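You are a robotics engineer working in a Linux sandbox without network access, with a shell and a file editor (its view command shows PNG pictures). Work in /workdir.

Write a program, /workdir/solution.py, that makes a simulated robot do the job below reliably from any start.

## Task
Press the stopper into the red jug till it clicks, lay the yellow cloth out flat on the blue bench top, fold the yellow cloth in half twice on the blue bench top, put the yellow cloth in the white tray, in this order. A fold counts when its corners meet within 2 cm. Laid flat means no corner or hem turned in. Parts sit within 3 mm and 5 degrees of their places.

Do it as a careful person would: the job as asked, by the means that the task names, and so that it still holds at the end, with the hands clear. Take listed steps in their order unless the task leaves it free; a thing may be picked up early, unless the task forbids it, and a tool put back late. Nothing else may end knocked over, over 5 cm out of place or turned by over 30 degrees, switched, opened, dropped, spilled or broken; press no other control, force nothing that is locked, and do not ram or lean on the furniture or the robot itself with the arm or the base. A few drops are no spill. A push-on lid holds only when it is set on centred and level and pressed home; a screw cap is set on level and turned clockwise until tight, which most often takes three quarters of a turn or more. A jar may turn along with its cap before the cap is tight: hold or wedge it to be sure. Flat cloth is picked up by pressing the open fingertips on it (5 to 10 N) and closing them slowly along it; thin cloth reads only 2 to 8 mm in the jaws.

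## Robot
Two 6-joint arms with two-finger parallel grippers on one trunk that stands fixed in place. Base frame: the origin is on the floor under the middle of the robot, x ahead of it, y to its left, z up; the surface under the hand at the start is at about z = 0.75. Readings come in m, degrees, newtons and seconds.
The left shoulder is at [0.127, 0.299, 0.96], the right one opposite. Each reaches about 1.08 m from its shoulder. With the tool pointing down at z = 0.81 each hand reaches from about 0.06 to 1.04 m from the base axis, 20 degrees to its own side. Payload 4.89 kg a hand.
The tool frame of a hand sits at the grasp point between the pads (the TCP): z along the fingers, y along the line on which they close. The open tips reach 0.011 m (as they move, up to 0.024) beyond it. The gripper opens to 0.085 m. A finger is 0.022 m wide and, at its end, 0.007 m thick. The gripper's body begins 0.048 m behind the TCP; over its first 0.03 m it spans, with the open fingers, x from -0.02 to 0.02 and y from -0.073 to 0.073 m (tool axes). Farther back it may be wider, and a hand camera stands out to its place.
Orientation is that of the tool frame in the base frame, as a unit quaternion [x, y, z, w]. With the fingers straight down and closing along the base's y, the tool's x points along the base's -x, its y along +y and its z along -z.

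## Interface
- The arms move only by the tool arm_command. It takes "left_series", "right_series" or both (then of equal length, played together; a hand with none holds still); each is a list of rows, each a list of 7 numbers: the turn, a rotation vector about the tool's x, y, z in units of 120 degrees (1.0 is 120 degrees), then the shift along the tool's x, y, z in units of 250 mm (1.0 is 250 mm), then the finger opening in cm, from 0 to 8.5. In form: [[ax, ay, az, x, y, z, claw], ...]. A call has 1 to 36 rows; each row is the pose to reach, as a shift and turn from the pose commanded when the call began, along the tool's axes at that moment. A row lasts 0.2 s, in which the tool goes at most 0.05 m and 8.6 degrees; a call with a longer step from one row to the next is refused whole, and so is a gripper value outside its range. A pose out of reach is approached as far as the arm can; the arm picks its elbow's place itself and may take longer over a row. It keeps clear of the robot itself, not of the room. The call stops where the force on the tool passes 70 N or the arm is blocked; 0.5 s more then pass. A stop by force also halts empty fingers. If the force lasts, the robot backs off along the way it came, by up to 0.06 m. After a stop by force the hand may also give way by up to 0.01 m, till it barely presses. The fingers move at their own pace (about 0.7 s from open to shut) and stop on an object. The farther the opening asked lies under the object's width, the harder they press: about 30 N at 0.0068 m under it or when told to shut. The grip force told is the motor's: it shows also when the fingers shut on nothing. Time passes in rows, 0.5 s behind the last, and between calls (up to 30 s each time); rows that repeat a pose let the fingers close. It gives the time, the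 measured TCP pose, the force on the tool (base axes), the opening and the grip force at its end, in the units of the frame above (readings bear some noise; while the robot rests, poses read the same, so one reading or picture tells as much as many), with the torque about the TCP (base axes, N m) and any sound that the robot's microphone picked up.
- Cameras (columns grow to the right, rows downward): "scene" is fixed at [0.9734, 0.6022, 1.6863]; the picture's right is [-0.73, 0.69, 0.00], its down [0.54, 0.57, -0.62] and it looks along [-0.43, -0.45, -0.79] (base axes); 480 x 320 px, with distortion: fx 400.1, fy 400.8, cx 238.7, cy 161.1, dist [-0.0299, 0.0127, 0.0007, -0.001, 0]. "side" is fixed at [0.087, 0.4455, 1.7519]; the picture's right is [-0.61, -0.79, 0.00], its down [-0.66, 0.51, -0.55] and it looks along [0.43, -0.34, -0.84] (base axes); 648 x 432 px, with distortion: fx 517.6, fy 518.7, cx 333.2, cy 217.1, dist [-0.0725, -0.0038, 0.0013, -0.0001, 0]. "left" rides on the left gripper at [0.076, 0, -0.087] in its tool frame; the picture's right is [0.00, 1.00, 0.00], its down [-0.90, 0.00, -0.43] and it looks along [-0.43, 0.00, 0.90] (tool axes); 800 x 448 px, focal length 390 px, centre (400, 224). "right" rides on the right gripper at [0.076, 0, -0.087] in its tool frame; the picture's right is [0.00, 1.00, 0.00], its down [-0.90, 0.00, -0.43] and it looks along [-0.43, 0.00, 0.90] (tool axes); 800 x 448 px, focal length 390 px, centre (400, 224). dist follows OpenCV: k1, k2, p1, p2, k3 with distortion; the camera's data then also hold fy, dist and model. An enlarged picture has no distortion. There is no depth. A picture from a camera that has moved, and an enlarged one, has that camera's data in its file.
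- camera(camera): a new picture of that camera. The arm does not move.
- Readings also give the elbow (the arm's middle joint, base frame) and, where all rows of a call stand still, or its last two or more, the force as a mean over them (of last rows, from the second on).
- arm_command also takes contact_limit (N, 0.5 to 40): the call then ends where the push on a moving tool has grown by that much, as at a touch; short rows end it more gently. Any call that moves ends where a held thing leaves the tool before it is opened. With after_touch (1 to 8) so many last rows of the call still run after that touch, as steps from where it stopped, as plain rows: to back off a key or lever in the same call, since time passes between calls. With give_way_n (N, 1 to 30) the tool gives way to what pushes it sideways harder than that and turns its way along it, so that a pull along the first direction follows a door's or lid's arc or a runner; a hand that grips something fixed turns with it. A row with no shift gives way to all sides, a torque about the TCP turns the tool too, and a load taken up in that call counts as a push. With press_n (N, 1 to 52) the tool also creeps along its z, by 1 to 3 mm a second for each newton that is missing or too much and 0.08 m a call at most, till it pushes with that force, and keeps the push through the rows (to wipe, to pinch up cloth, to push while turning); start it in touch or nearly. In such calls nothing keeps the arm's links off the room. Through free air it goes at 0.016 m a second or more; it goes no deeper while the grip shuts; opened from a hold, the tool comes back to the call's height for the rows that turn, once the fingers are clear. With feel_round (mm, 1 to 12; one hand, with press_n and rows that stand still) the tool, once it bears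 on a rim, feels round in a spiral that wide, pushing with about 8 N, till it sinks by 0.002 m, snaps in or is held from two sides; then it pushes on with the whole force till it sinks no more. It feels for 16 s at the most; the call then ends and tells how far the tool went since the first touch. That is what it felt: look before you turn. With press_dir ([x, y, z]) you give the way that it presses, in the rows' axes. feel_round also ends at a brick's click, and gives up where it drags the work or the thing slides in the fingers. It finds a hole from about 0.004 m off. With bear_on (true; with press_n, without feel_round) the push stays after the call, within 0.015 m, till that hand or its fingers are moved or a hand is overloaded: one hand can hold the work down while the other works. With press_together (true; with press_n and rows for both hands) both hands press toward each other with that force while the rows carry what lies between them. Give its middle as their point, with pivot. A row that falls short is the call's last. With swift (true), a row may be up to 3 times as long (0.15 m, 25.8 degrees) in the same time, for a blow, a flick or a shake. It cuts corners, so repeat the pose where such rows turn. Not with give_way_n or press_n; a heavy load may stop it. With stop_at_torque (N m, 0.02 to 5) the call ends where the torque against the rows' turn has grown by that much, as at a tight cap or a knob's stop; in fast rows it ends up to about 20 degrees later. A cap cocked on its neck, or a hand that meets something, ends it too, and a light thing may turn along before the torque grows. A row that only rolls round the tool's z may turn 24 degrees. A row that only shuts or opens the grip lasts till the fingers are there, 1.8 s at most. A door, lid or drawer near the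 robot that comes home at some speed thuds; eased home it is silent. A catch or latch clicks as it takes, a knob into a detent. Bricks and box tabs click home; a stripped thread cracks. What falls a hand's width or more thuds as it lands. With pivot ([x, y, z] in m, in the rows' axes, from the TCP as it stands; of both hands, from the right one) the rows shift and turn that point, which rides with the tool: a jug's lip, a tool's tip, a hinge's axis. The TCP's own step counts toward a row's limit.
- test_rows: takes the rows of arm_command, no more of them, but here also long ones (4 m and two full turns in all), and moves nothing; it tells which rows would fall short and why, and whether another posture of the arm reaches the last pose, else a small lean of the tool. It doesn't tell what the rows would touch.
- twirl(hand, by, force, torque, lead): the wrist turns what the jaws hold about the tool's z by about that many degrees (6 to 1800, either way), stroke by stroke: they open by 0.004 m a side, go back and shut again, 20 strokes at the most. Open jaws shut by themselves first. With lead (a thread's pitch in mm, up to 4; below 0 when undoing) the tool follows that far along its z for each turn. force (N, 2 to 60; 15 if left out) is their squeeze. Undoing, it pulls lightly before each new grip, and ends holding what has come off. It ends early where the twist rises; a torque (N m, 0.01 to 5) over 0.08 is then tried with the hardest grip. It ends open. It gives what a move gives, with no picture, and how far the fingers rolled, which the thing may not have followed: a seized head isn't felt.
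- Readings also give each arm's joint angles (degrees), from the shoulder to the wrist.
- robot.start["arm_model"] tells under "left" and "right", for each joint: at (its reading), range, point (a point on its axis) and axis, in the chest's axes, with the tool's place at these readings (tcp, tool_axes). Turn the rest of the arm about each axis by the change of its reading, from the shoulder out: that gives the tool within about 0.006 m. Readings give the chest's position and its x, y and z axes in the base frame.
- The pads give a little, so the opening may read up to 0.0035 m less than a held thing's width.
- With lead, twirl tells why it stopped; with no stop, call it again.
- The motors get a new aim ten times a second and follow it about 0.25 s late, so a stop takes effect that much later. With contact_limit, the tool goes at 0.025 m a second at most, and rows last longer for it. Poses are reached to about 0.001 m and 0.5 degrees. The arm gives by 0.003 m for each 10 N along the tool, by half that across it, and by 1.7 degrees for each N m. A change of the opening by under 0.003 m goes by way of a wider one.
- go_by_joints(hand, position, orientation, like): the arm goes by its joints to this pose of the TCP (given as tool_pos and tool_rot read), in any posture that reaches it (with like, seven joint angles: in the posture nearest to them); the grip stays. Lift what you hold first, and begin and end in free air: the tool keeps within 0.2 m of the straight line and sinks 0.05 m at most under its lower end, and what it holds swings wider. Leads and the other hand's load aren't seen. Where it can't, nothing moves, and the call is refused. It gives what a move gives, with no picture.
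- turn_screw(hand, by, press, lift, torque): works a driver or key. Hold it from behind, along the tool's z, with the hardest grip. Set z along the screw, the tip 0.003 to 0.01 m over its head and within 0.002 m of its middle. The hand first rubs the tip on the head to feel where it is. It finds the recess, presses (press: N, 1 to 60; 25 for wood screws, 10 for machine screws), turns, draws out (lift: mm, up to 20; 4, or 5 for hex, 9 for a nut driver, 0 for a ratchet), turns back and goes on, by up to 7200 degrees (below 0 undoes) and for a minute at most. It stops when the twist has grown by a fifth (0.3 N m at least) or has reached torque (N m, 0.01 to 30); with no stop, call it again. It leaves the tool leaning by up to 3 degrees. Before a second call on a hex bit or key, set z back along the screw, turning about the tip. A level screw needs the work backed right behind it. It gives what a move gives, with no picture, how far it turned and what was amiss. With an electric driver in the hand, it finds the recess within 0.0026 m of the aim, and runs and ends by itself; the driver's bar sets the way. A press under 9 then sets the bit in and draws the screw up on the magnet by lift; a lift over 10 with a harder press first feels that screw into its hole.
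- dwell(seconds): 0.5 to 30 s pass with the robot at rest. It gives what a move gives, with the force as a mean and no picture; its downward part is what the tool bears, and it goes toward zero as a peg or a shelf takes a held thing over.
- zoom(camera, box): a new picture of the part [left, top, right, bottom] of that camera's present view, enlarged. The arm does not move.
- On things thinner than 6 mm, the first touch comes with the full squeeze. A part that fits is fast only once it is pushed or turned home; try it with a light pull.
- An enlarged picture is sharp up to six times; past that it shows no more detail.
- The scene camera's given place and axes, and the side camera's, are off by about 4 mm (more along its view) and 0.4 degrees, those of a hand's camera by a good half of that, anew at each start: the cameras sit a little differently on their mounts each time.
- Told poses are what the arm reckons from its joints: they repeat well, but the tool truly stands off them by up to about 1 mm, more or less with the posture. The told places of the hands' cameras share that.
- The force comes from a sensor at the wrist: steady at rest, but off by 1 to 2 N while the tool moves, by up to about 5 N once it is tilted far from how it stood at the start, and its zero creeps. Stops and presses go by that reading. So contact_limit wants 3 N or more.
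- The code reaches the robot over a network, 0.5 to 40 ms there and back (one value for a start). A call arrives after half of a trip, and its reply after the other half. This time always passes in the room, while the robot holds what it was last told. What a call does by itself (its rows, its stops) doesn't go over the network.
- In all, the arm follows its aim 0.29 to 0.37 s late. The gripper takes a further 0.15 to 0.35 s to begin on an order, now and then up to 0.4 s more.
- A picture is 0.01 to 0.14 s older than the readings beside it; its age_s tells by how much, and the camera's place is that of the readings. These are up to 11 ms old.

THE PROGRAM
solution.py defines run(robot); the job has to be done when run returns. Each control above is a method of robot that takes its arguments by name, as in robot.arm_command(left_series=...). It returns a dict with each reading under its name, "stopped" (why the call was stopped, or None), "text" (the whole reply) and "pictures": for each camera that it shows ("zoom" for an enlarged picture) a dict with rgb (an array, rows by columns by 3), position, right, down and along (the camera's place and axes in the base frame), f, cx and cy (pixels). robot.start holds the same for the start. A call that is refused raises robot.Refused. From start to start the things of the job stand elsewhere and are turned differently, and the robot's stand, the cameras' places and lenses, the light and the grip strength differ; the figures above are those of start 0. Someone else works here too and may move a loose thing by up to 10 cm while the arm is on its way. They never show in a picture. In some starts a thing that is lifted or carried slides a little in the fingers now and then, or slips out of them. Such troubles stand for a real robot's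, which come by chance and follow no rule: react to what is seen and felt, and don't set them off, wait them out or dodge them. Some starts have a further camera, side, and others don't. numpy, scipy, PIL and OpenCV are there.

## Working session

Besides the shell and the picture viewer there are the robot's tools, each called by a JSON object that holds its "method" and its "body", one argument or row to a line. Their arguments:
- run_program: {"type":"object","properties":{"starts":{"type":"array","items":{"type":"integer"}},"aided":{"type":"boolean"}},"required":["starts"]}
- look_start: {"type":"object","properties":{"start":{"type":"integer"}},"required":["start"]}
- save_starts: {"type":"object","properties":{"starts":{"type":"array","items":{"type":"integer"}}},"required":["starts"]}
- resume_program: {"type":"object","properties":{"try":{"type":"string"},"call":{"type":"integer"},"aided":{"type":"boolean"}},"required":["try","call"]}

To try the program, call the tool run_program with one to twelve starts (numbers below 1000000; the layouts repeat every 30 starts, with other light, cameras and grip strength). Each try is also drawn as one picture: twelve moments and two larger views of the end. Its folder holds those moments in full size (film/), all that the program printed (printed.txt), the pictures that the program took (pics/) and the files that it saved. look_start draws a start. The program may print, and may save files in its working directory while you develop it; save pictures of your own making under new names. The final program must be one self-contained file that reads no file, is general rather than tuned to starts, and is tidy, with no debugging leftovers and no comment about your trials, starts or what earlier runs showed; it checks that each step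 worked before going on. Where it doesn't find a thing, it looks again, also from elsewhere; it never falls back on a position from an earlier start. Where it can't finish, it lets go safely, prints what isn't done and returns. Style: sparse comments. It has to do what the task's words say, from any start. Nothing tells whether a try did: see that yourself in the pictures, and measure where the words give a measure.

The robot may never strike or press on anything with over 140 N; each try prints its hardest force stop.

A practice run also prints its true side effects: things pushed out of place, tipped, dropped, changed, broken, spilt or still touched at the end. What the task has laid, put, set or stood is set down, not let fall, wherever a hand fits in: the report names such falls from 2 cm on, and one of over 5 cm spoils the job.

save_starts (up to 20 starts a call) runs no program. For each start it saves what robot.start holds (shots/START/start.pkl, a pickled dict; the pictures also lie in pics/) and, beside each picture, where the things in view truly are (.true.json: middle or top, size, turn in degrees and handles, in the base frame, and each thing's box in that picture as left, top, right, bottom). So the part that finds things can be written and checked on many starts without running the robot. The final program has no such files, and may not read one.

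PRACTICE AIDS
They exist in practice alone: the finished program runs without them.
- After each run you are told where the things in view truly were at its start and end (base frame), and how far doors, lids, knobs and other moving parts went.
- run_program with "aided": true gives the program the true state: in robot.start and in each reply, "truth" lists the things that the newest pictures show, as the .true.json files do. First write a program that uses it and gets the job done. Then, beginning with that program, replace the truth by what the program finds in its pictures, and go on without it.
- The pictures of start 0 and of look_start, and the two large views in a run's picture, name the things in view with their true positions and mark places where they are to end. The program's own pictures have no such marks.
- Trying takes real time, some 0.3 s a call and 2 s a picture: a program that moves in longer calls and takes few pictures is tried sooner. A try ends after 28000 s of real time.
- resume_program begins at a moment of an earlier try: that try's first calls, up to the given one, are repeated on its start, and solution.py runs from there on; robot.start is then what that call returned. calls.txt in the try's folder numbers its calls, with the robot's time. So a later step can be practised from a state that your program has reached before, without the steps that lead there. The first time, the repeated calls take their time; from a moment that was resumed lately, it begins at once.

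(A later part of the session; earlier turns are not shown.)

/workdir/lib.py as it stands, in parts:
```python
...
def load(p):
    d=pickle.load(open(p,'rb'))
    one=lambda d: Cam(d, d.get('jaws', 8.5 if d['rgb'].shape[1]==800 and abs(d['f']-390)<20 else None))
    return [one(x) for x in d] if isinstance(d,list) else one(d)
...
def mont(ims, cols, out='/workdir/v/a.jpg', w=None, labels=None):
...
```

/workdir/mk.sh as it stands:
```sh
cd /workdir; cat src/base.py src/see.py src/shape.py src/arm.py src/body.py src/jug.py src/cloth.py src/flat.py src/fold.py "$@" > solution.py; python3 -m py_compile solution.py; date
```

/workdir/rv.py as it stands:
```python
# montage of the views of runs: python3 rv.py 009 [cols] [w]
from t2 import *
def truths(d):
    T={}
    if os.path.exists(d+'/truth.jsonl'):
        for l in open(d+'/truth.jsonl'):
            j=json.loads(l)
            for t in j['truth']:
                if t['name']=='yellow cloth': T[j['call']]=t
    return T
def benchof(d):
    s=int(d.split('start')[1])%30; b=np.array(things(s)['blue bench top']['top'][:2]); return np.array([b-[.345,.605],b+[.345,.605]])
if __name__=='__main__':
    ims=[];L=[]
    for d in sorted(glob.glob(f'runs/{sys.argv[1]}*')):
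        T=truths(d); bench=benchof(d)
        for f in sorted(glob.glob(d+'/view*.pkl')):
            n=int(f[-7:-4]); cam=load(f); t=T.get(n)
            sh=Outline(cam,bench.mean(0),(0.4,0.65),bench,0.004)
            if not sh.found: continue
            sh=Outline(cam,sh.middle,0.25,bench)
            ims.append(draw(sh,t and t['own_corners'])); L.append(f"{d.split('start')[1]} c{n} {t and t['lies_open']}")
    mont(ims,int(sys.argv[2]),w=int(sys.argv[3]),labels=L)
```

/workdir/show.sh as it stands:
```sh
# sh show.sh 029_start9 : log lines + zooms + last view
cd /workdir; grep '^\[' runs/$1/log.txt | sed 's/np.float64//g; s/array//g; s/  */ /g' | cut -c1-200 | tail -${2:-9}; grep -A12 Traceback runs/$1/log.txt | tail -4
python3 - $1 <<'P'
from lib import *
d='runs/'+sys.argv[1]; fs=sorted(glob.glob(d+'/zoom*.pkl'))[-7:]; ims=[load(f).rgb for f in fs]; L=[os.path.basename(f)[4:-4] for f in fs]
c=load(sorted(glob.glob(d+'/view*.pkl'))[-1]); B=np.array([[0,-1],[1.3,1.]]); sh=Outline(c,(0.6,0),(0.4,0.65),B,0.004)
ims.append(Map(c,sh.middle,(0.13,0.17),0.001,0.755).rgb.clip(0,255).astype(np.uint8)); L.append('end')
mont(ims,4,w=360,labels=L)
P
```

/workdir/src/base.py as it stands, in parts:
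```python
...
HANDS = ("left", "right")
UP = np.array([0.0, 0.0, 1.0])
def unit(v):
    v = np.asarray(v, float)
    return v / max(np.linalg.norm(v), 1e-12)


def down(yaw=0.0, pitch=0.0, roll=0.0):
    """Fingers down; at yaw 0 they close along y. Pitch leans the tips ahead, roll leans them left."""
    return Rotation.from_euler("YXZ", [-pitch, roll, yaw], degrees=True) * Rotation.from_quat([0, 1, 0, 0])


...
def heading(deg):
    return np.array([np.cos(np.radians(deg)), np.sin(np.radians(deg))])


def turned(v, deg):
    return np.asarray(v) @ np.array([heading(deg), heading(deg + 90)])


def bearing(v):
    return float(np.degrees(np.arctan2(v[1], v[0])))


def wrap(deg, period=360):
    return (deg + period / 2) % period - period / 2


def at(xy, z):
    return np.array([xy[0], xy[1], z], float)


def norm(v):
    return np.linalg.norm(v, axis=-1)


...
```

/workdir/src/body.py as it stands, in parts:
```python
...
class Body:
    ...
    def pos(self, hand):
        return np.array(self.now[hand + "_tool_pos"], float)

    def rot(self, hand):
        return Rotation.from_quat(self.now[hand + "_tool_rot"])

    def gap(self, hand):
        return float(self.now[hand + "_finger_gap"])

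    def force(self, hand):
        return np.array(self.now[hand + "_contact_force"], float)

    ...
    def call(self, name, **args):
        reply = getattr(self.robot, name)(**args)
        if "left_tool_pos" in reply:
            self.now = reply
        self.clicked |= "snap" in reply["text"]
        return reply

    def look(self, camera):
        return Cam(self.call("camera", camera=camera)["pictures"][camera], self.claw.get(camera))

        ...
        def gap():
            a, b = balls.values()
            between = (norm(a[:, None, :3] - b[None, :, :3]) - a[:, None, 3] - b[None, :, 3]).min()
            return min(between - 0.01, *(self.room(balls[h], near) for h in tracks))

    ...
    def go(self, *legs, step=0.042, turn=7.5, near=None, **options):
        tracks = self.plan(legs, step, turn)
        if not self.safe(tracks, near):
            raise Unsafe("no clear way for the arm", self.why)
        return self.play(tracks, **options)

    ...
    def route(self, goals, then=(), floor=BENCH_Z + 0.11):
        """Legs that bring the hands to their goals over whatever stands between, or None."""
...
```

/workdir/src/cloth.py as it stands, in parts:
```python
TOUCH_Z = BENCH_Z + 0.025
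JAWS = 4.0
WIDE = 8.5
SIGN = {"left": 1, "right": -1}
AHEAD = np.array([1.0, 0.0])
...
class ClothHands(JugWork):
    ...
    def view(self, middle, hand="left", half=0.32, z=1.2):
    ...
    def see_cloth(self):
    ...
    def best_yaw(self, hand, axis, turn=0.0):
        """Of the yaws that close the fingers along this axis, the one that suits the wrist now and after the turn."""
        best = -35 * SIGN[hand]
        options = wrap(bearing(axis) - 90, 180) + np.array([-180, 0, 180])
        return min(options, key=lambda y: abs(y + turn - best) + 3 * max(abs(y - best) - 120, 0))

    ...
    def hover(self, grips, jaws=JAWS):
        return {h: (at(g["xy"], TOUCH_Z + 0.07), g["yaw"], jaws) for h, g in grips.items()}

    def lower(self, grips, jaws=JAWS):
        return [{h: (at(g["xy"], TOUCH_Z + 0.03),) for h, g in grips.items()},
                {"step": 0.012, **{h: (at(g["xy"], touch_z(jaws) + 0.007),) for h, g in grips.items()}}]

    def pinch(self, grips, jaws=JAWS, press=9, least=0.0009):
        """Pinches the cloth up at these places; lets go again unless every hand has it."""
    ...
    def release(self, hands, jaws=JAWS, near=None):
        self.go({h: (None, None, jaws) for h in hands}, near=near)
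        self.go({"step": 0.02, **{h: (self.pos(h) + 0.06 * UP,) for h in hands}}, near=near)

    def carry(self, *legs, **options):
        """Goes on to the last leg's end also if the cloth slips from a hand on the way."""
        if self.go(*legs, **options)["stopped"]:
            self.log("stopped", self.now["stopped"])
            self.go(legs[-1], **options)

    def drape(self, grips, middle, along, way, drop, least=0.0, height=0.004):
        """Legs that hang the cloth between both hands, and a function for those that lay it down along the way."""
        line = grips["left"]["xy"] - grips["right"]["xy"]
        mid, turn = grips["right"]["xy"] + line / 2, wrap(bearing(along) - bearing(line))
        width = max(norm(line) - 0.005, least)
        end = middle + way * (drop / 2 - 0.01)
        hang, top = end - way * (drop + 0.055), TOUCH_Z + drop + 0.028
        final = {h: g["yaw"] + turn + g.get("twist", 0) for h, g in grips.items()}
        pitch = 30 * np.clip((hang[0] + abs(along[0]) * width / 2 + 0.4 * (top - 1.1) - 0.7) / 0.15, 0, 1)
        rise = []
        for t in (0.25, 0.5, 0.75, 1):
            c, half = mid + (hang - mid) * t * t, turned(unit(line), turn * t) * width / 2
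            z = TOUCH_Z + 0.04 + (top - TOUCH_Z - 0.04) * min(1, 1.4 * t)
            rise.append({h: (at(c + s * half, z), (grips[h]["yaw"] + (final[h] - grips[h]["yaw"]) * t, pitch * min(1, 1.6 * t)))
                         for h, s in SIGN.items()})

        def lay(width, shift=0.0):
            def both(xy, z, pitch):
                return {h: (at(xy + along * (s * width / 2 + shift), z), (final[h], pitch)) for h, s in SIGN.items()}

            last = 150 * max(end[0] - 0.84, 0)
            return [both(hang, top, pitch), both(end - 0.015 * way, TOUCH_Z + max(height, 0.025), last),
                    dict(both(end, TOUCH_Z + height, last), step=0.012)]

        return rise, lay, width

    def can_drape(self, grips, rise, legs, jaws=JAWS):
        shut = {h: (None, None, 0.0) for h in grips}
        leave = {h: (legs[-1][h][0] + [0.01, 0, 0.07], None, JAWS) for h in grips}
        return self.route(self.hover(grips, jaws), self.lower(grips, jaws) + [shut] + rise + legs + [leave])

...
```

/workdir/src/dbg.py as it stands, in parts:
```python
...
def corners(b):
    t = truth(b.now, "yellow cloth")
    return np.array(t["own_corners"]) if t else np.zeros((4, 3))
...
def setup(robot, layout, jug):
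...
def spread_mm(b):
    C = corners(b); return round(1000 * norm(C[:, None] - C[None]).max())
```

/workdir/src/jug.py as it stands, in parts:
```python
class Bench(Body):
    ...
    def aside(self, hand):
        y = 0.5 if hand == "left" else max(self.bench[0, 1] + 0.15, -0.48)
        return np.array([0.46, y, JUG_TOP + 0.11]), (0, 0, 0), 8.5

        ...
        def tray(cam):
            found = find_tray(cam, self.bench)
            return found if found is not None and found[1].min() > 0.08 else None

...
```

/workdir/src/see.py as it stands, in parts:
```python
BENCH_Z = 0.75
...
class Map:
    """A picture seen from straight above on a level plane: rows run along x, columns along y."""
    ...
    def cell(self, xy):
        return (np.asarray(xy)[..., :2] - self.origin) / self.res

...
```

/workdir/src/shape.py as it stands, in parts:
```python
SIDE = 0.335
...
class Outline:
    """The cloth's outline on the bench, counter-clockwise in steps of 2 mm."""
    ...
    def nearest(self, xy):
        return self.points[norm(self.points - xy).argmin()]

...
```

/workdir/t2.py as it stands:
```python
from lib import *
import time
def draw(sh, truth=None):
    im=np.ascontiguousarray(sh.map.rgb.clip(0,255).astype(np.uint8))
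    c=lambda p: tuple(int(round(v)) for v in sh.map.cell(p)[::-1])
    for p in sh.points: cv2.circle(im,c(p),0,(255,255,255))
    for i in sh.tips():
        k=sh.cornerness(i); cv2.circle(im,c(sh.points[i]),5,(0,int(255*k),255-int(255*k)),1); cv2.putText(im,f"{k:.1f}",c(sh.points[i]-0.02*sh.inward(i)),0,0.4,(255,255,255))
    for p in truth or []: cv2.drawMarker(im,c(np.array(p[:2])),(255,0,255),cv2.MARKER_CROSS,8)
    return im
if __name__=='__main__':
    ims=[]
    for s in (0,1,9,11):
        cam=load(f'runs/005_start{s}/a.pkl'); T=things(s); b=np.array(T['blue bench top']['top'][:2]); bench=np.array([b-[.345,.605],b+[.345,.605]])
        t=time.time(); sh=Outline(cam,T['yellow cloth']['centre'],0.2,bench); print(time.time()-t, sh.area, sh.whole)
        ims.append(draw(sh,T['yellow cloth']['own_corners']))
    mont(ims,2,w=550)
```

```bash
cd /workdir; cp -r src src_c5; python3 - <<'P'
import re
s=open('src/cloth.py').read()
s=s.replace('''        self.go({"step": 0.02, **{h: (self.pos(h) + 0.06 * UP,) for h in hands}}, near=near)
''','''        self.go({"step": 0.02, **{h: (self.pos(h) - self.rot(h).apply([0, 0, 0.06]),) for h in hands}}, near=near)
''')
s=s.replace("def drape(self, grips, middle, along, way, drop, least=0.0, height=0.004):","def drape(self, grips, middle, along, way, drop, least=0.0, height=0.004, lean=0.0, drag=0.0):")
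s=s.replace("hang, top = end - way * (drop + 0.055), TOUCH_Z","hang, top = end - way * (drop + 0.055 + drag), TOUCH_Z")
s=s.replace('''            def both(xy, z, pitch):
                return {h: (at(xy + along * (s * width / 2 + shift), z), (final[h], pitch)) for h, s in SIGN.items()}

            last = 150 * max(end[0] - 0.84, 0)
            return [both(hang, top, pitch), both(end - 0.015 * way, TOUCH_Z + max(height, 0.025), last),
                    dict(both(end, TOUCH_Z + height, last), step=0.012)]
''','''            def both(xy, z, tilt):
                return {h: (at(xy + along * (s * width / 2 + shift), z), (final[h], *tilt)) for h, s in SIGN.items()}

            last = [150 * max(end[0] - 0.84, 0), 0] - lean * way
            return [both(hang, top, (pitch, 0)), both(end - (0.015 + drag) * way, TOUCH_Z + max(height, 0.025), last),
                    dict(both(end, TOUCH_Z + height, last), step=0.012)]
''')
open('src/cloth.py','w').write(s)
P
cat > src/fold.py <<'E'


class Folding(Spreading):
    def fold(self, shape, second, goals=None, jaws=None, inset=0.016, lean=35, drag=0.04):
        """Pinches both ends of the middle line, lifts till the halves hang together and lays them down."""
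        jaws = jaws or (WIDE if second else JAWS)
        sides = shape.sides()
        k = min((0, 1), key=lambda k: -sides[k].length if second else abs(sides[k].out[0]))
        ends = dict(zip(HANDS, sorted([sides[k].middle, sides[k + 2].middle], key=lambda p: -p[1])))
        line = unit(ends["left"] - ends["right"])
        grips = {}
        for h, s in SIGN.items():
            edge = shape.nearest(ends[h])
            grips[h] = dict(edge=edge, xy=ends[h] + line * ((edge - ends[h]) @ line - s * inset), yaw=bearing(line) - 90 - 90 * s)
        for goal, side in ((g, s) for g in goals or ((90, 60, 120) if second else (25, 155, 45, 135)) for s in (90, -90)):
            along = heading(goal)
            way = turned(along, side)
            rise, lay, width = self.drape(grips, self.site, along, way, SIDE / 2, 0, 0.012, lean, drag)
            if self.can_drape(grips, rise, lay(width), jaws):
                break
        else:
            self.log("no fold", self.why)
            return False
        self.log("fold", second, goal, way, ends, inset, jaws)
        if not self.pinch(grips, jaws):
            return False
        self.carry(*rise, step=0.03)
        self.snap("hang")
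        self.carry(*lay(width), step=0.025)
        self.snap("laid")
        self.release(HANDS, 2.5)
        self.cloth, self.spine = self.site, way
        return True

    def stow(self, shape, facing, inset=0.015, jaws=WIDE, press=9, drop=0.15, lean=35, drag=0.03):
        """Pinches the folded cloth at its spine and lays it into the tray."""
        hand = "right"
        side = max(shape.sides(), key=lambda s: s.out @ facing)
        middle, _, turn = self.tray[:3]
        for way in sorted((heading(turn + a) for a in (0, 90, 180, 270)), key=lambda w: -w @ side.out):
            swing = wrap(bearing(way) - bearing(side.out))
            grip = dict(edge=shape.nearest(side.middle), xy=side.middle - inset * side.out, yaw=self.best_yaw(hand, side.out, swing))
            end, hang = middle + 0.075 * way, middle - 0.1 * way
            top, yaw = TOUCH_Z + drop + 0.06, grip["yaw"] + swing
            tilt = (yaw, *(-lean * way))
            rise = [{hand: (at(grip["xy"] - 0.05 * side.out, top),)}, {hand: (at(hang, top), yaw), "rest": 3}]
            lay = [{hand: (at(hang + 0.015 * way, top - 0.05), tilt)}, {hand: (at(end - drag * way, TOUCH_Z + 0.04),)},
                   {hand: (at(end, TOUCH_Z + 0.02),), "step": 0.012}]
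            legs = self.route({"left": self.aside("left"), **self.hover({hand: grip}, jaws)}, self.lower({hand: grip}, jaws) + rise + lay[:1])
            if legs:
                break
        else:
            return False
        self.log("stow", inset, jaws, grip, way)
        self.go(*legs)
        if not self.pinch({hand: grip}, jaws, press):
            return False
        self.carry(*rise, step=0.03)
        self.snap("hang", 0.15)
        self.carry(*lay, step=0.02, near="tray")
        self.snap("laid", 0.15)
        self.release([hand], 2.5, "tray")
        return True


Job = Folding
E
cat >> src/dbg.py <<'E'

def report(b, name, way=None):
    C = corners(b); way = b.spine if way is None else way
    D = C[:, :2] - C[:, :2].mean(0)
    b.log("REP", name, "spread", spread_mm(b), " ".join(f"({-d @ way * 1000:+.0f},{d @ turned(way, 90) * 1000:+.0f},z{(c[2] - .75) * 1000:.0f})" for d, c in zip(D, C)))
E
cat > src/e4.py <<'E'

@guarded
def run(robot):
    b = setup(robot, 9, (0.396, 0.518))
    b.fold(b.see_cloth(), False)
    shape = b.see_cloth(); report(b, "fold1")
    b.fold(shape, True)
    shape = b.see_cloth(); report(b, "fold2")
    b.stow(shape, b.spine)
    shape = b.view(b.tray[0], "right", 0.2, 1.1); report(b, "tray")
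E
sh mk.sh src/dbg.py src/e4.py; grep -n 'fold False\|flat?' runs/028_start9/log.txt | cut -c1-150; sed -n 140,150p runs/028_start9/calls.txt | cut -c1-100
```

```text
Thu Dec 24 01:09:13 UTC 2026
6:[245.2 7s c4] flat? -180:337/2/3 -88:333/14/4 0:333/16/39 92:336/3/5
17:[265.4 50s c11] flat? -177:330/16/4 -88:338/19/42 3:330/7/6 92:335/2/5
32:[287.1 115s c20] flat? -91:335/2/8 1:332/6/5 89:338/2/6 -179:332/5/6
34:[287.1 116s c20] fold False 25 [-0.4226  0.9063] {'left': array([0.567 , 0.2013]), 'right': array([ 0.5724, -0.1303])} 0.016 4.0
52:[317.7 201s c33] flat? -156:176/1/3 -64:343/5/9 27:166/1/8 114:332/2/1
75:[352.6 359s c49] flat? -96:173/2/2 -3:179/5/9 88:168/3/11 175:165/1/3
140 274.3 s arm_command
141 277.6 s arm_command
142 281.7 s arm_command
143 283.0 s arm_command
144 287.1 s arm_command
145 287.1 s camera
146 291.1 s arm_command
147 291.1 s camera
148 291.2 s camera
149 292.7 s arm_command
150 300.4 s arm_command
```

{"method": "resume_program", "body": {
  "try": "028_start9",
  "call": 145,
  "aided": true
}}

```text
start 9: the program ran to its end; ended at 398 s after 58 calls; force stops 0; side effects: none; picture: runs/032_start9/film.png
truly, at the start (base frame, m): small red jug middle [0.456, 0.155, 0.842], turned -58.0 degrees; small black stopper middle [0.515, 0.283, 0.77], turned 6.0 degrees; yellow cloth middle [0.713, 0.253, 0.769], its own corners [[0.621, 0.269, 0.775], [0.671, 0.15, 0.77], [0.719, 0.153, 0.751], [0.721, 0.376, 0.751]], 27% lying open; blue bench top top [0.675, -0.02, 0.75], turned -90.0 degrees; tray top [0.545, -0.34, 0.754], turned -90.0 degrees; white tray middle [0.545, -0.34, 0.766], turned -90.0 degrees
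truly, at the end (base frame, m): small red jug middle [0.39, 0.528, 0.842], turned -58.0 degrees; small black stopper middle [0.396, 0.518, 0.931], turned 4.0 degrees; yellow cloth middle [0.524, -0.339, 0.758], its own corners [[0.598, -0.417, 0.755], [0.6, -0.415, 0.755], [0.625, -0.399, 0.755], [0.608, -0.403, 0.764]], 26% lying open; blue bench top top [0.675, -0.02, 0.75], turned -90.0 degrees; tray top [0.545, -0.34, 0.754], turned -90.0 degrees; white tray middle [0.545, -0.34, 0.766], turned -90.0 degrees
```

```bash
cd /workdir; cat > rep.sh <<'E'
cd /workdir; for d in runs/$1*; do grep -hE '^\[[^]]*\] REP' $d/log.txt | sed "s/^\[[^]]*\] REP/${d#runs/}/"; grep -A14 Traceback $d/log.txt | tail -3 | cut -c1-200; done
E
sh rep.sh 032; sh show.sh 032_start9 0
```

```text
032_start9 fold1 spread 340 (+3,+171,z3) (+2,+159,z1) (-2,-169,z1) (-2,-161,z7)
032_start9 fold2 spread 38 (-13,+10,z1) (-8,+4,z1) (+19,-11,z1) (+4,-3,z10)
032_start9 tray spread 32 (-10,+9,z5) (-8,+7,z5) (+17,-9,z5) (+0,-5,z14)
```

View /workdir/v/a.jpg

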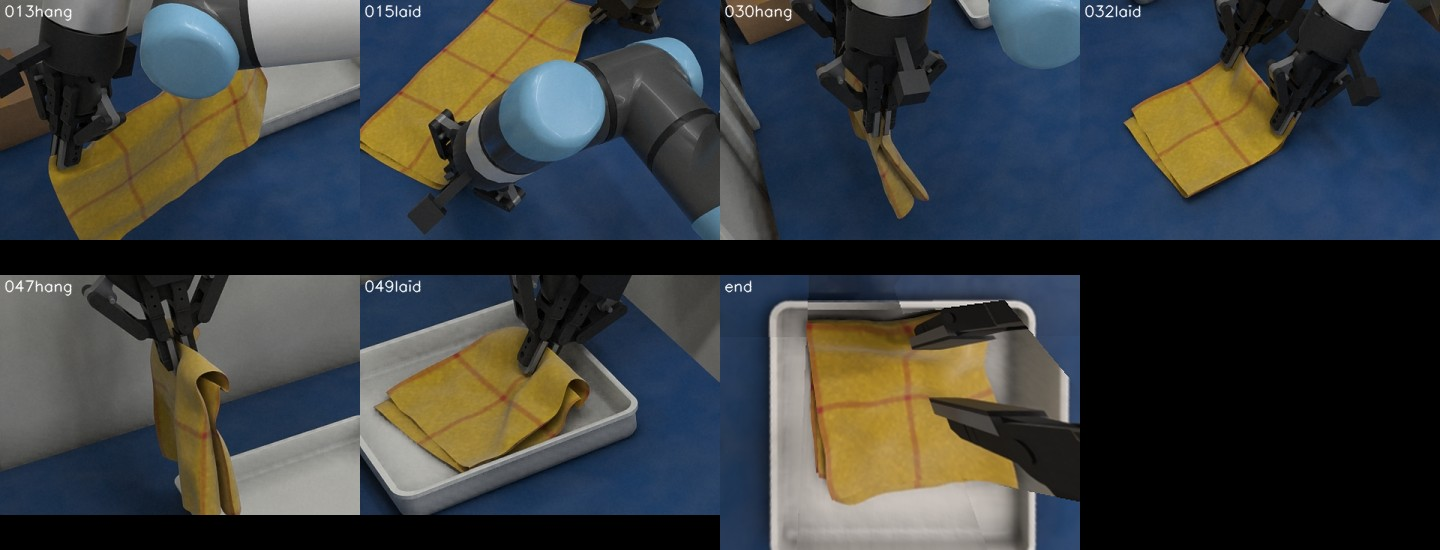

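```bash
cd /workdir; grep -h '^\[' runs/032_start9/log.txt | sed 's/np.float64//g; s/array//g; s/  */ /g' | grep -E 'spread [0-9]+ \[|stow|fold |pinched' | cut -c1-250; cat > t18.py <<'E'
from rv import *
d='runs/'+sys.argv[1]; T=truths(d); ims=[];L=[]
for f in sorted(glob.glob(d+'/view*.pkl')):
    n=int(f[-7:-4])
    if len(sys.argv)>2 and str(n) not in sys.argv[2].split(','): continue
    cam=load(f); B=np.array([[0,-1],[1.3,1.]]); sh=Outline(cam,(0.6,0),(0.4,0.65),B,0.004)
    m=Map(cam,sh.middle,0.22,0.0008,0.753); im=np.ascontiguousarray(m.rgb.clip(0,255).astype(np.uint8))
    if n in T:
        for k,p in enumerate(T[n]['own_corners']):
            c=tuple(int(v) for v in m.cell(p)[::-1]); cv2.circle(im,c,2,(255,0,255),-1); cv2.putText(im,str(k),c,0,.4,(255,255,255))
    ims.append(im); L.append(n)
mont(ims,3,labels=L)
E
python3 t18.py 032_start9; ls runs/032_start9/view*
```

```text
[292.5 88s c6] fold False 25 [-0.4226 0.9063] {'left': ([0.5668, 0.2016]), 'right': ([ 0.572 , -0.1301])} 0.016 4.0
[305.8 119s c11] pinched [(0.0024, 4.2), (0.0024, 7.0)] []
[311.1 139s c14] hang spread 333 [ 0.625 -0.234 0.811 0.632 -0.217 0.813 0.912 -0.066 0.804 0.911 -0.085 0.807] [([ 0.8816, -0.0742, 0.9693]), ([ 0.6143, -0.1973, 0.9713])] [0.0024, 0.0024]
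[315.2 162s c16] laid spread 340 [ 0.551 -0.117 0.753 0.563 -0.112 0.751 0.858 0.03 0.751 0.851 0.028 0.757] [([0.7691, 0.1641, 0.7873]), ([0.5032, 0.0391, 0.7862])] [0.0024, 0.0024]
[323.9 180s c20] fold True 90 [-1. 0.] {'left': ([0.637 , 0.1031]), 'right': ([ 0.7089, -0.0508])} 0.016 8.5
[343.9 249s c28] pinched [(0.0032, 13.8), (0.0099, 35.1)] []
[348.2 272s c31] hang spread 50 [ 0.847 -0.048 0.818 0.851 -0.04 0.82 0.878 -0.028 0.797 0.896 -0.037 0.819] [([0.8573, 0.1024, 0.9703]), ([ 0.8567, -0.0323, 0.9698])] [0.0032, 0.0032]
[352.4 296s c33] laid spread 38 [ 0.726 -0.05 0.751 0.731 -0.044 0.751 0.758 -0.029 0.751 0.743 -0.038 0.759] [([0.5944, 0.1015, 0.7848]), ([ 0.594 , -0.0315, 0.7868])] [0.0032, 0.0032]
[358.8 311s c37] stow 0.015 8.5 {'edge': ([0.5815, 0.0358]), 'xy': ([0.596 , 0.0354]), 'yaw': (89.24081830871512)} [-1. 0.]
[378.8 366s c45] pinched [(0.0064, 10.3)] []
[385.2 395s c48] hang spread 43 [ 0.633 -0.414 0.839 0.639 -0.412 0.85 0.659 -0.395 0.824 0.674 -0.401 0.844] [([0.4608, 0.5005, 1.0602]), ([ 0.6445, -0.3391, 0.9858])] [0.0853, 0.0052]
[389.4 418s c50] laid spread 32 [ 0.597 -0.417 0.755 0.599 -0.415 0.755 0.624 -0.4 0.755 0.608 -0.403 0.763] [([0.4608, 0.5004, 1.0603]), ([ 0.4715, -0.3403, 0.7951])] [0.0853, 0.0052]
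runs/032_start9/view004.pkl
runs/032_start9/view006.pkl
runs/032_start9/view020.pkl
runs/032_start9/view037.pkl
runs/032_start9/view058.pkl
```

View /workdir/v/a.jpg

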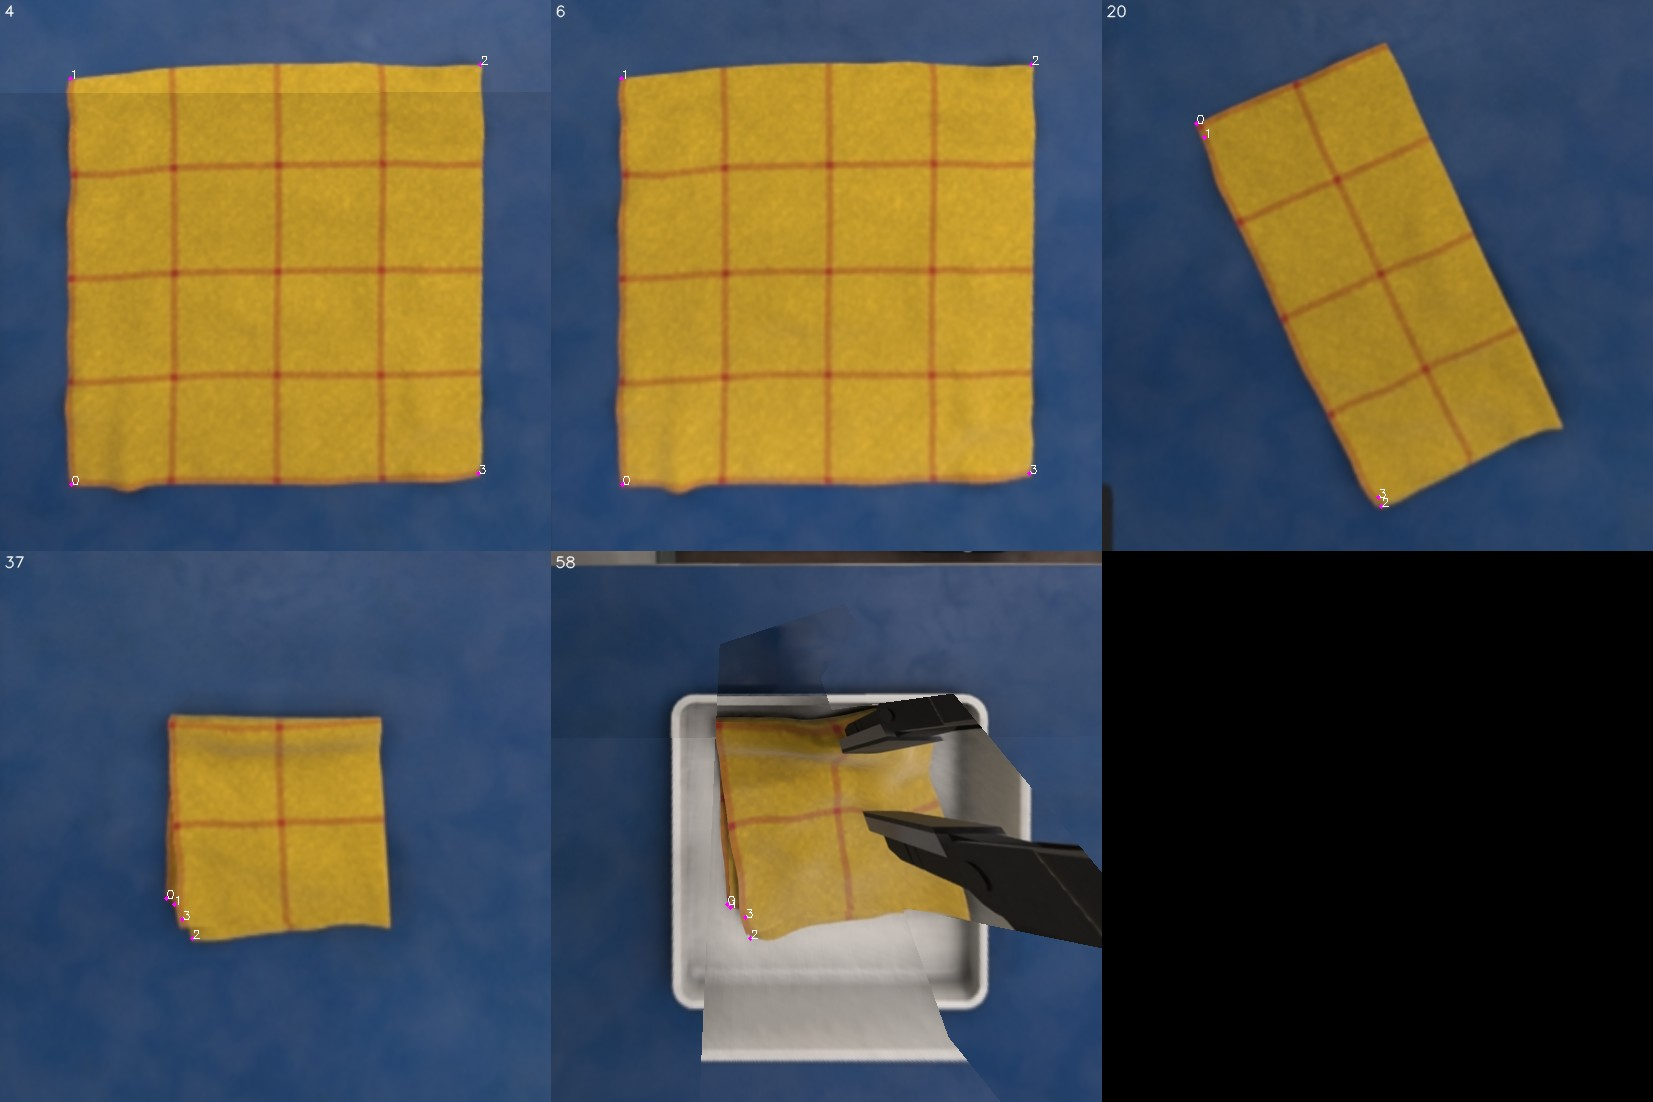

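```bash
cd /workdir; cat > t19.py <<'E'
from rv import *
for d in sorted(glob.glob('runs/0*')):
    T=truths(d); o=[]; last=None
    for n,t in T.items():
        A=np.array(t['own_corners']); s=norm(A-np.roll(A,1,0))*1000
        if t['lies_open']>=0.95 and s.min()>312 and A[:,2].max()<0.765:
            v=round((norm(A[0]-A[2])-norm(A[1]-A[3]))*1000)
            if last is None or norm(A-last).max()>0.02: o.append(f"c{n}:{v:+d}")
            last=A
    if o: print(d[5:],*o)
E
python3 t19.py
```

```text
014_start18 c69:+6
015_start18 c59:+11 c67:+6 c82:+6 c126:+8 c164:+9 c172:+6
015_start24 c138:+34
015_start25 c122:+3
015_start5 c82:-3
015_start8 c116:+24
015_start9 c183:+13
018_start11 c114:+2
025_start9 c26:+11 c28:+10
027_start9 c20:+14
028_start9 c17:+15
032_start9 c1:+14
```

```bash
cd /workdir; cat >> src/dbg.py <<'E'

def hung(b, name):
    b.look("scene"); C = corners(b); L, R = b.pos("left"), b.pos("right"); u = unit((L - R)[:2]); m = (L + R) / 2
    b.log("REP", name, " ".join(f"({(c - m)[:2] @ turned(u, -90) * 1000:+.0f},{(c - m)[:2] @ u * 1000:+.0f},z{(c[2] - m[2]) * 1000:.0f})" for c in C), f"w{norm(L - R) * 1000:.0f}", b.force("left").round(1))
E
cat > src/e4.py <<'E'

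@guarded
def run(robot):
    b = setup(robot, 9, (0.396, 0.518))
    shape = b.see_cloth()
    sides = shape.sides()
    k = min((0, 1), key=lambda k: abs(sides[k].out[0]))
    ends = dict(zip(HANDS, sorted([sides[k].middle, sides[k + 2].middle], key=lambda p: -p[1])))
    line = unit(ends["left"] - ends["right"])
    grips = {}
    for h, s in SIGN.items():
        edge = shape.nearest(ends[h])
        grips[h] = dict(edge=edge, xy=ends[h] + line * ((edge - ends[h]) @ line - s * 0.016), yaw=bearing(line) - 90 - 90 * s)
    b.pinch(grips)
    P = {h: b.pos(h) for h in HANDS}
    def both(d, wide=0.0, dz=0.0, a=None):
        return {h: (at(P[h], 0.97) + d + at(s * wide / 2 * line, s * dz), None if a is None else (grips[h]["yaw"], *a)) for h, s in SIGN.items()}
    Z = np.zeros(3)
    b.carry(both(Z, -0.005), step=0.03); hung(b, "up")
    b.call("dwell", seconds=4); hung(b, "dwell")
    b.carry(both(Z, 0.002)); hung(b, "taut")
    b.carry(both(Z, -0.02)); hung(b, "slack")
    b.carry(both(Z, -0.003))
    b.carry(*[both(np.array([0, s * 0.02, 0]), -0.003) for s in (1, -1, 1, -1, 1, -1, 0)], dict(both(Z, -0.003), rest=6)); hung(b, "shake")
    b.carry(both(Z, -0.003, 0, (30, 0))); hung(b, "pitch30")
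    b.carry(both(Z, -0.003, 0, (0, 0))); hung(b, "pitch0")
    for dx, z in ((0.09, 0.97), (0.08, 0.905), (0.02, 0.9), (-0.05, 0.84), (-0.12, 0.79)):
        b.carry(both(np.array([dx, 0, z - 0.97]), -0.003), step=0.025); hung(b, f"{dx} {z}")
    b.release(HANDS, 2.5); b.spine = -AHEAD
    shape = b.see_cloth(); report(b, "fold1")
E
sh mk.sh src/dbg.py src/e4.py
```

```text
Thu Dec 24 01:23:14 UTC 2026
```

{"method": "resume_program", "body": {
  "try": "028_start9",
  "call": 145,
  "aided": true
}}

```text
start 9: the program ran to its end; ended at 339 s after 41 calls; force stops 0; side effects: none; picture: runs/033_start9/film.png
truly, at the start (base frame, m): small red jug middle [0.456, 0.155, 0.842], turned -58.0 degrees; small black stopper middle [0.515, 0.283, 0.77], turned 6.0 degrees; yellow cloth middle [0.713, 0.253, 0.769], its own corners [[0.621, 0.269, 0.775], [0.671, 0.15, 0.77], [0.719, 0.153, 0.751], [0.721, 0.376, 0.751]], 27% lying open; blue bench top top [0.675, -0.02, 0.75], turned -90.0 degrees; tray top [0.545, -0.34, 0.754], turned -90.0 degrees; white tray middle [0.545, -0.34, 0.766], turned -90.0 degrees
truly, at the end (base frame, m): small red jug middle [0.39, 0.528, 0.842], turned -58.0 degrees; small black stopper middle [0.396, 0.518, 0.931], turned 4.0 degrees; yellow cloth middle [0.519, 0.037, 0.752], its own corners [[0.601, -0.13, 0.751], [0.595, -0.123, 0.751], [0.587, 0.209, 0.751], [0.593, 0.203, 0.754]], 50% lying open; blue bench top top [0.675, -0.02, 0.75], turned -90.0 degrees; tray top [0.545, -0.34, 0.754], turned -90.0 degrees; white tray middle [0.545, -0.34, 0.766], turned -90.0 degrees
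```

```bash
cd /workdir; sh rep.sh 033
```

```text
033_start9 up (+9,-165,z-174) (+5,-157,z-169) (-7,+169,z-174) (+11,+162,z-171) w297 [ 0.6  0.1 -1.3]
033_start9 dwell (+10,-165,z-174) (+5,-158,z-170) (-5,+169,z-174) (+12,+162,z-171) w296 [ 0.4  0.2 -1.1]
033_start9 taut (+13,-165,z-175) (+9,-158,z-170) (-8,+169,z-175) (+9,+163,z-173) w302 [ 0.4 -0.1 -0.8]
033_start9 slack (+1,-164,z-172) (-5,-156,z-167) (+2,+168,z-174) (+16,+159,z-170) w282 [ 0.2  0.2 -0.8]
033_start9 shake (+9,-165,z-174) (+5,-159,z-169) (-6,+168,z-175) (+11,+162,z-172) w298 [ 0.3 -0.2 -1.1]
033_start9 pitch30 (+38,-168,z-166) (+35,-155,z-163) (+20,+168,z-173) (+32,+162,z-166) w298 [-0.1  0.  -1.9]
033_start9 pitch0 (+16,-165,z-174) (+12,-156,z-169) (-4,+169,z-174) (+14,+163,z-171) w298 [ 0.1 -0.3 -1.2]
033_start9 0.09 0.97 (+14,-167,z-172) (+11,-158,z-167) (-8,+168,z-176) (+11,+162,z-173) w298 [ 0.3 -0.1 -1.2]
033_start9 0.08 0.905 (+18,-168,z-154) (+5,-159,z-154) (+5,+170,z-154) (+15,+163,z-154) w297 [ 0.   0.6 -1.4]
033_start9 0.02 0.9 (+60,-166,z-149) (+52,-159,z-149) (+46,+171,z-149) (+53,+164,z-149) w299 [ 0.5  0.1 -1.3]
033_start9 -0.05 0.84 (+121,-168,z-89) (+114,-160,z-89) (+115,+169,z-89) (+121,+163,z-86) w299 [ 0.6 -0.2 -1. ]
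033_start9 -0.12 0.79 (+150,-167,z-38) (+144,-160,z-39) (+140,+172,z-39) (+146,+166,z-36) w298 [ 0.4  0.  -0.8]
033_start9 fold1 spread 339 (+7,+170,z1) (+1,+163,z1) (-7,-169,z1) (-1,-163,z4)
```

```bash
cd /workdir; cp src_c5/cloth.py src/cloth.py; python3 - <<'P'
s=open('src/cloth.py').read()
s=s.replace('''        self.go({"step": 0.02, **{h: (self.pos(h) + 0.06 * UP,) for h in hands}}, near=near)
''','''        self.go({"step": 0.02, **{h: (self.pos(h) - self.rot(h).apply([0, 0, 0.06]),) for h in hands}}, near=near)
''')
open('src/cloth.py','w').write(s)
P
cat > src/fold.py <<'E'


LEAN = 35


class Folding(Spreading):
    def brushed(self, grips, swing, middle, way, length, floor=BENCH_Z, lead=0.06):
        """Legs that hang the held spine, brush the free hems along till they trail together, and lay it about the middle."""
        centre = np.mean([g["xy"] for g in grips.values()], 0)

        def pose(xy, z, part=1.0, lean=0):
            return {h: (at(xy + turned(g["xy"] - centre, swing * part) * 0.985, z), (g["yaw"] + swing * part, *(-lean * way)))
                    for h, g in grips.items()}

        end = middle + 0.072 * way
        touch, top = end - (0.15 + lead) * way, BENCH_Z + length + 0.06
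        rise = [pose(centre, top, 0)] + [pose(centre + (touch - centre) * t, top, t) for t in (0.33, 0.67, 1)]
        lay = [pose(touch + 0.01 * way, floor + length - 0.015), pose(touch + (0.01 + lead) * way, floor + length - 0.02),
               pose(end - 0.02 * way, floor + 0.06, lean=LEAN), dict(pose(end, floor + 0.039, lean=LEAN), step=0.012)]
        return rise, lay, {h: (p - down(*a).apply([0, 0, 0.06]), None, 2.5) for h, (p, a) in pose(end, floor + 0.039, lean=LEAN).items()}

    def across(self, shape, a, b, inset=0.016):
        """Grips at both ends of a line across the cloth, the jaws closing square to it."""
        ends = dict(zip(HANDS, sorted([a, b], key=lambda p: -p[1])))
        line, grips = unit(ends["left"] - ends["right"]), {}
        for h, s in SIGN.items():
            edge = shape.nearest(ends[h])
            grips[h] = dict(edge=edge, xy=ends[h] + line * ((edge - ends[h]) @ line - s * inset), yaw=bearing(line) - 90 - 90 * s)
        return grips, bearing(line)

    def double(self, grips, line, jaws, length, goals):
        for goal, side, shift in goals:
            way = turned(heading(goal), side)
            middle = self.site + shift
            rise, lay, leave = self.brushed(grips, wrap(goal - line), middle, way, length)
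            if self.route(self.hover(grips, jaws), self.lower(grips, jaws) + [{h: (None, None, 0.0) for h in grips}] + rise + lay + [leave]):
                break
        else:
            self.log("no fold", self.why)
            return False
        self.log("fold", goal, way, grips, jaws)
        if not self.pinch(grips, jaws):
            return False
        self.carry(*rise, step=0.03)
        hung(self, "hang %s" % [self.gap(h) for h in HANDS])
        self.snap("hang")
        self.carry(*lay[:2], step=0.02)
        hung(self, "brush")
        self.carry(*lay[2:], step=0.025)
        self.release(HANDS, 2.5)
        self.cloth, self.spine = middle, way
        return True

    def fold(self, shape, second, side=None):
        """Pinches both ends of the middle line, lifts till the halves hang together and lays them down."""
        sides = shape.sides()
        k = min((0, 1), key=lambda k: -sides[k].length if second else abs(sides[k].out[0]))
        grips, line = self.across(shape, sides[k].middle, sides[k + 2].middle)
        if second:
            goals = [(90, s, [-0.06, 0]) for s in ([side] if side else (90, -90))]
        else:
            goals = [(g, s, [0, 0]) for g in (30, 150, 45, 135) for s in (90, -90)]
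        return self.double(grips, line, WIDE if second else JAWS, 0.158 if second else 0.172, goals)

    def refold(self, shape, side=None):
        spine = max(shape.sides(), key=lambda s: s.out @ self.spine)
        along = turned(spine.out, 90) * spine.length / 2
        grips, line = self.across(shape, spine.middle - 0.015 * spine.out + along, spine.middle - 0.015 * spine.out - along)
        return self.double(grips, line, WIDE, 0.15, [(90, side or 90 * np.sign(-self.spine[0]), [-0.06, 0])])

    def stow(self, shape, inset=0.015, jaws=WIDE, press=9):
        """Pinches the folded cloth at its spine and lays it into the tray."""
        hand = "right"
        side = max(shape.sides(), key=lambda s: s.out @ self.spine)
        middle, _, turn = self.tray[:3]
        for way in sorted((heading(turn + a) for a in (0, 90, 180, 270)), key=lambda w: -w @ side.out):
            swing = wrap(bearing(way) - bearing(side.out))
            grips = {hand: dict(edge=shape.nearest(side.middle), xy=side.middle - inset * side.out, yaw=self.best_yaw(hand, side.out, swing))}
            rise, lay, leave = self.brushed(grips, swing, middle - 0.012 * way, way, 0.148, BENCH_Z + 0.006)
            legs = self.route({"left": self.aside("left"), **self.hover(grips, jaws)}, self.lower(grips, jaws) + rise + lay[:2])
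            if legs:
                break
        else:
            return False
        self.log("stow", inset, jaws, grips, way)
        self.go(*legs)
        if not self.pinch(grips, jaws, press):
            return False
        self.carry(*rise, step=0.03)
        self.snap("hang", 0.15)
        self.carry(*lay, step=0.02, near="tray")
        self.snap("laid", 0.15)
        self.release([hand], 2.5, "tray")
        return True


Job = Folding
E
cat > src/e4.py <<'E'

@guarded
def run(robot):
    b = setup(robot, 9, (0.396, 0.518))
    b.fold(b.see_cloth(), False)
    shape = b.see_cloth(); report(b, "fold1")
    b.fold(shape, True)
    shape = b.see_cloth(); report(b, "fold2")
    b.refold(shape)
    shape = b.see_cloth(); report(b, "refold")
    b.stow(shape)
    shape = b.view(b.tray[0], "right", 0.2, 1.15); report(b, "tray")
E
sh mk.sh src/dbg.py src/e4.py
```

```text
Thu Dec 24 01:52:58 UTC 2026
```

{"method": "resume_program", "body": {
  "try": "028_start9",
  "call": 145,
  "aided": true
}}

```text
start 9: the program ran to its end; ended at 298 s after 8 calls; force stops 0; side effects: none; picture: runs/034_start9/film.png
truly, at the start (base frame, m): small red jug middle [0.456, 0.155, 0.842], turned -58.0 degrees; small black stopper middle [0.515, 0.283, 0.77], turned 6.0 degrees; yellow cloth middle [0.713, 0.253, 0.769], its own corners [[0.621, 0.269, 0.775], [0.671, 0.15, 0.77], [0.719, 0.153, 0.751], [0.721, 0.376, 0.751]], 27% lying open; blue bench top top [0.675, -0.02, 0.75], turned -90.0 degrees; tray top [0.545, -0.34, 0.754], turned -90.0 degrees; white tray middle [0.545, -0.34, 0.766], turned -90.0 degrees
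truly, at the end (base frame, m): small red jug middle [0.39, 0.528, 0.842], turned -58.0 degrees; small black stopper middle [0.396, 0.518, 0.931], turned 4.0 degrees; yellow cloth middle [0.569, 0.035, 0.751], its own corners [[0.738, -0.127, 0.751], [0.413, -0.128, 0.751], [0.402, 0.2, 0.755], [0.729, 0.199, 0.751]], 99% lying open; blue bench top top [0.675, -0.02, 0.75], turned -90.0 degrees; tray top [0.545, -0.34, 0.754], turned -90.0 degrees; white tray middle [0.545, -0.34, 0.766], turned -90.0 degrees
EXC
```

```bash
cd /workdir; ls runs | tail -2; sh rep.sh 034; grep -h 'pinched\|no fold\|\] fold' runs/034*/log.txt | cut -c1-90; sh show.sh 034_start9 0
```

```text
033_start9
034_start9
    C = corners(b); way = b.spine if way is None else way
                          ^^^^^^^
AttributeError: 'Folding' object has no attribute 'spine'. Did you mean: 'site'?
[292.3 10s c6] no fold ('reach', 'right', array([ 0.7915, -0.0494,  0.8284]), array([135. 
  File "solution.py", line 1409, in report
    C = corners(b); way = b.spine if way is None else way
                          ^^^^^^^
AttributeError: 'Folding' object has no attribute 'spine'. Did you mean: 'site'?
```

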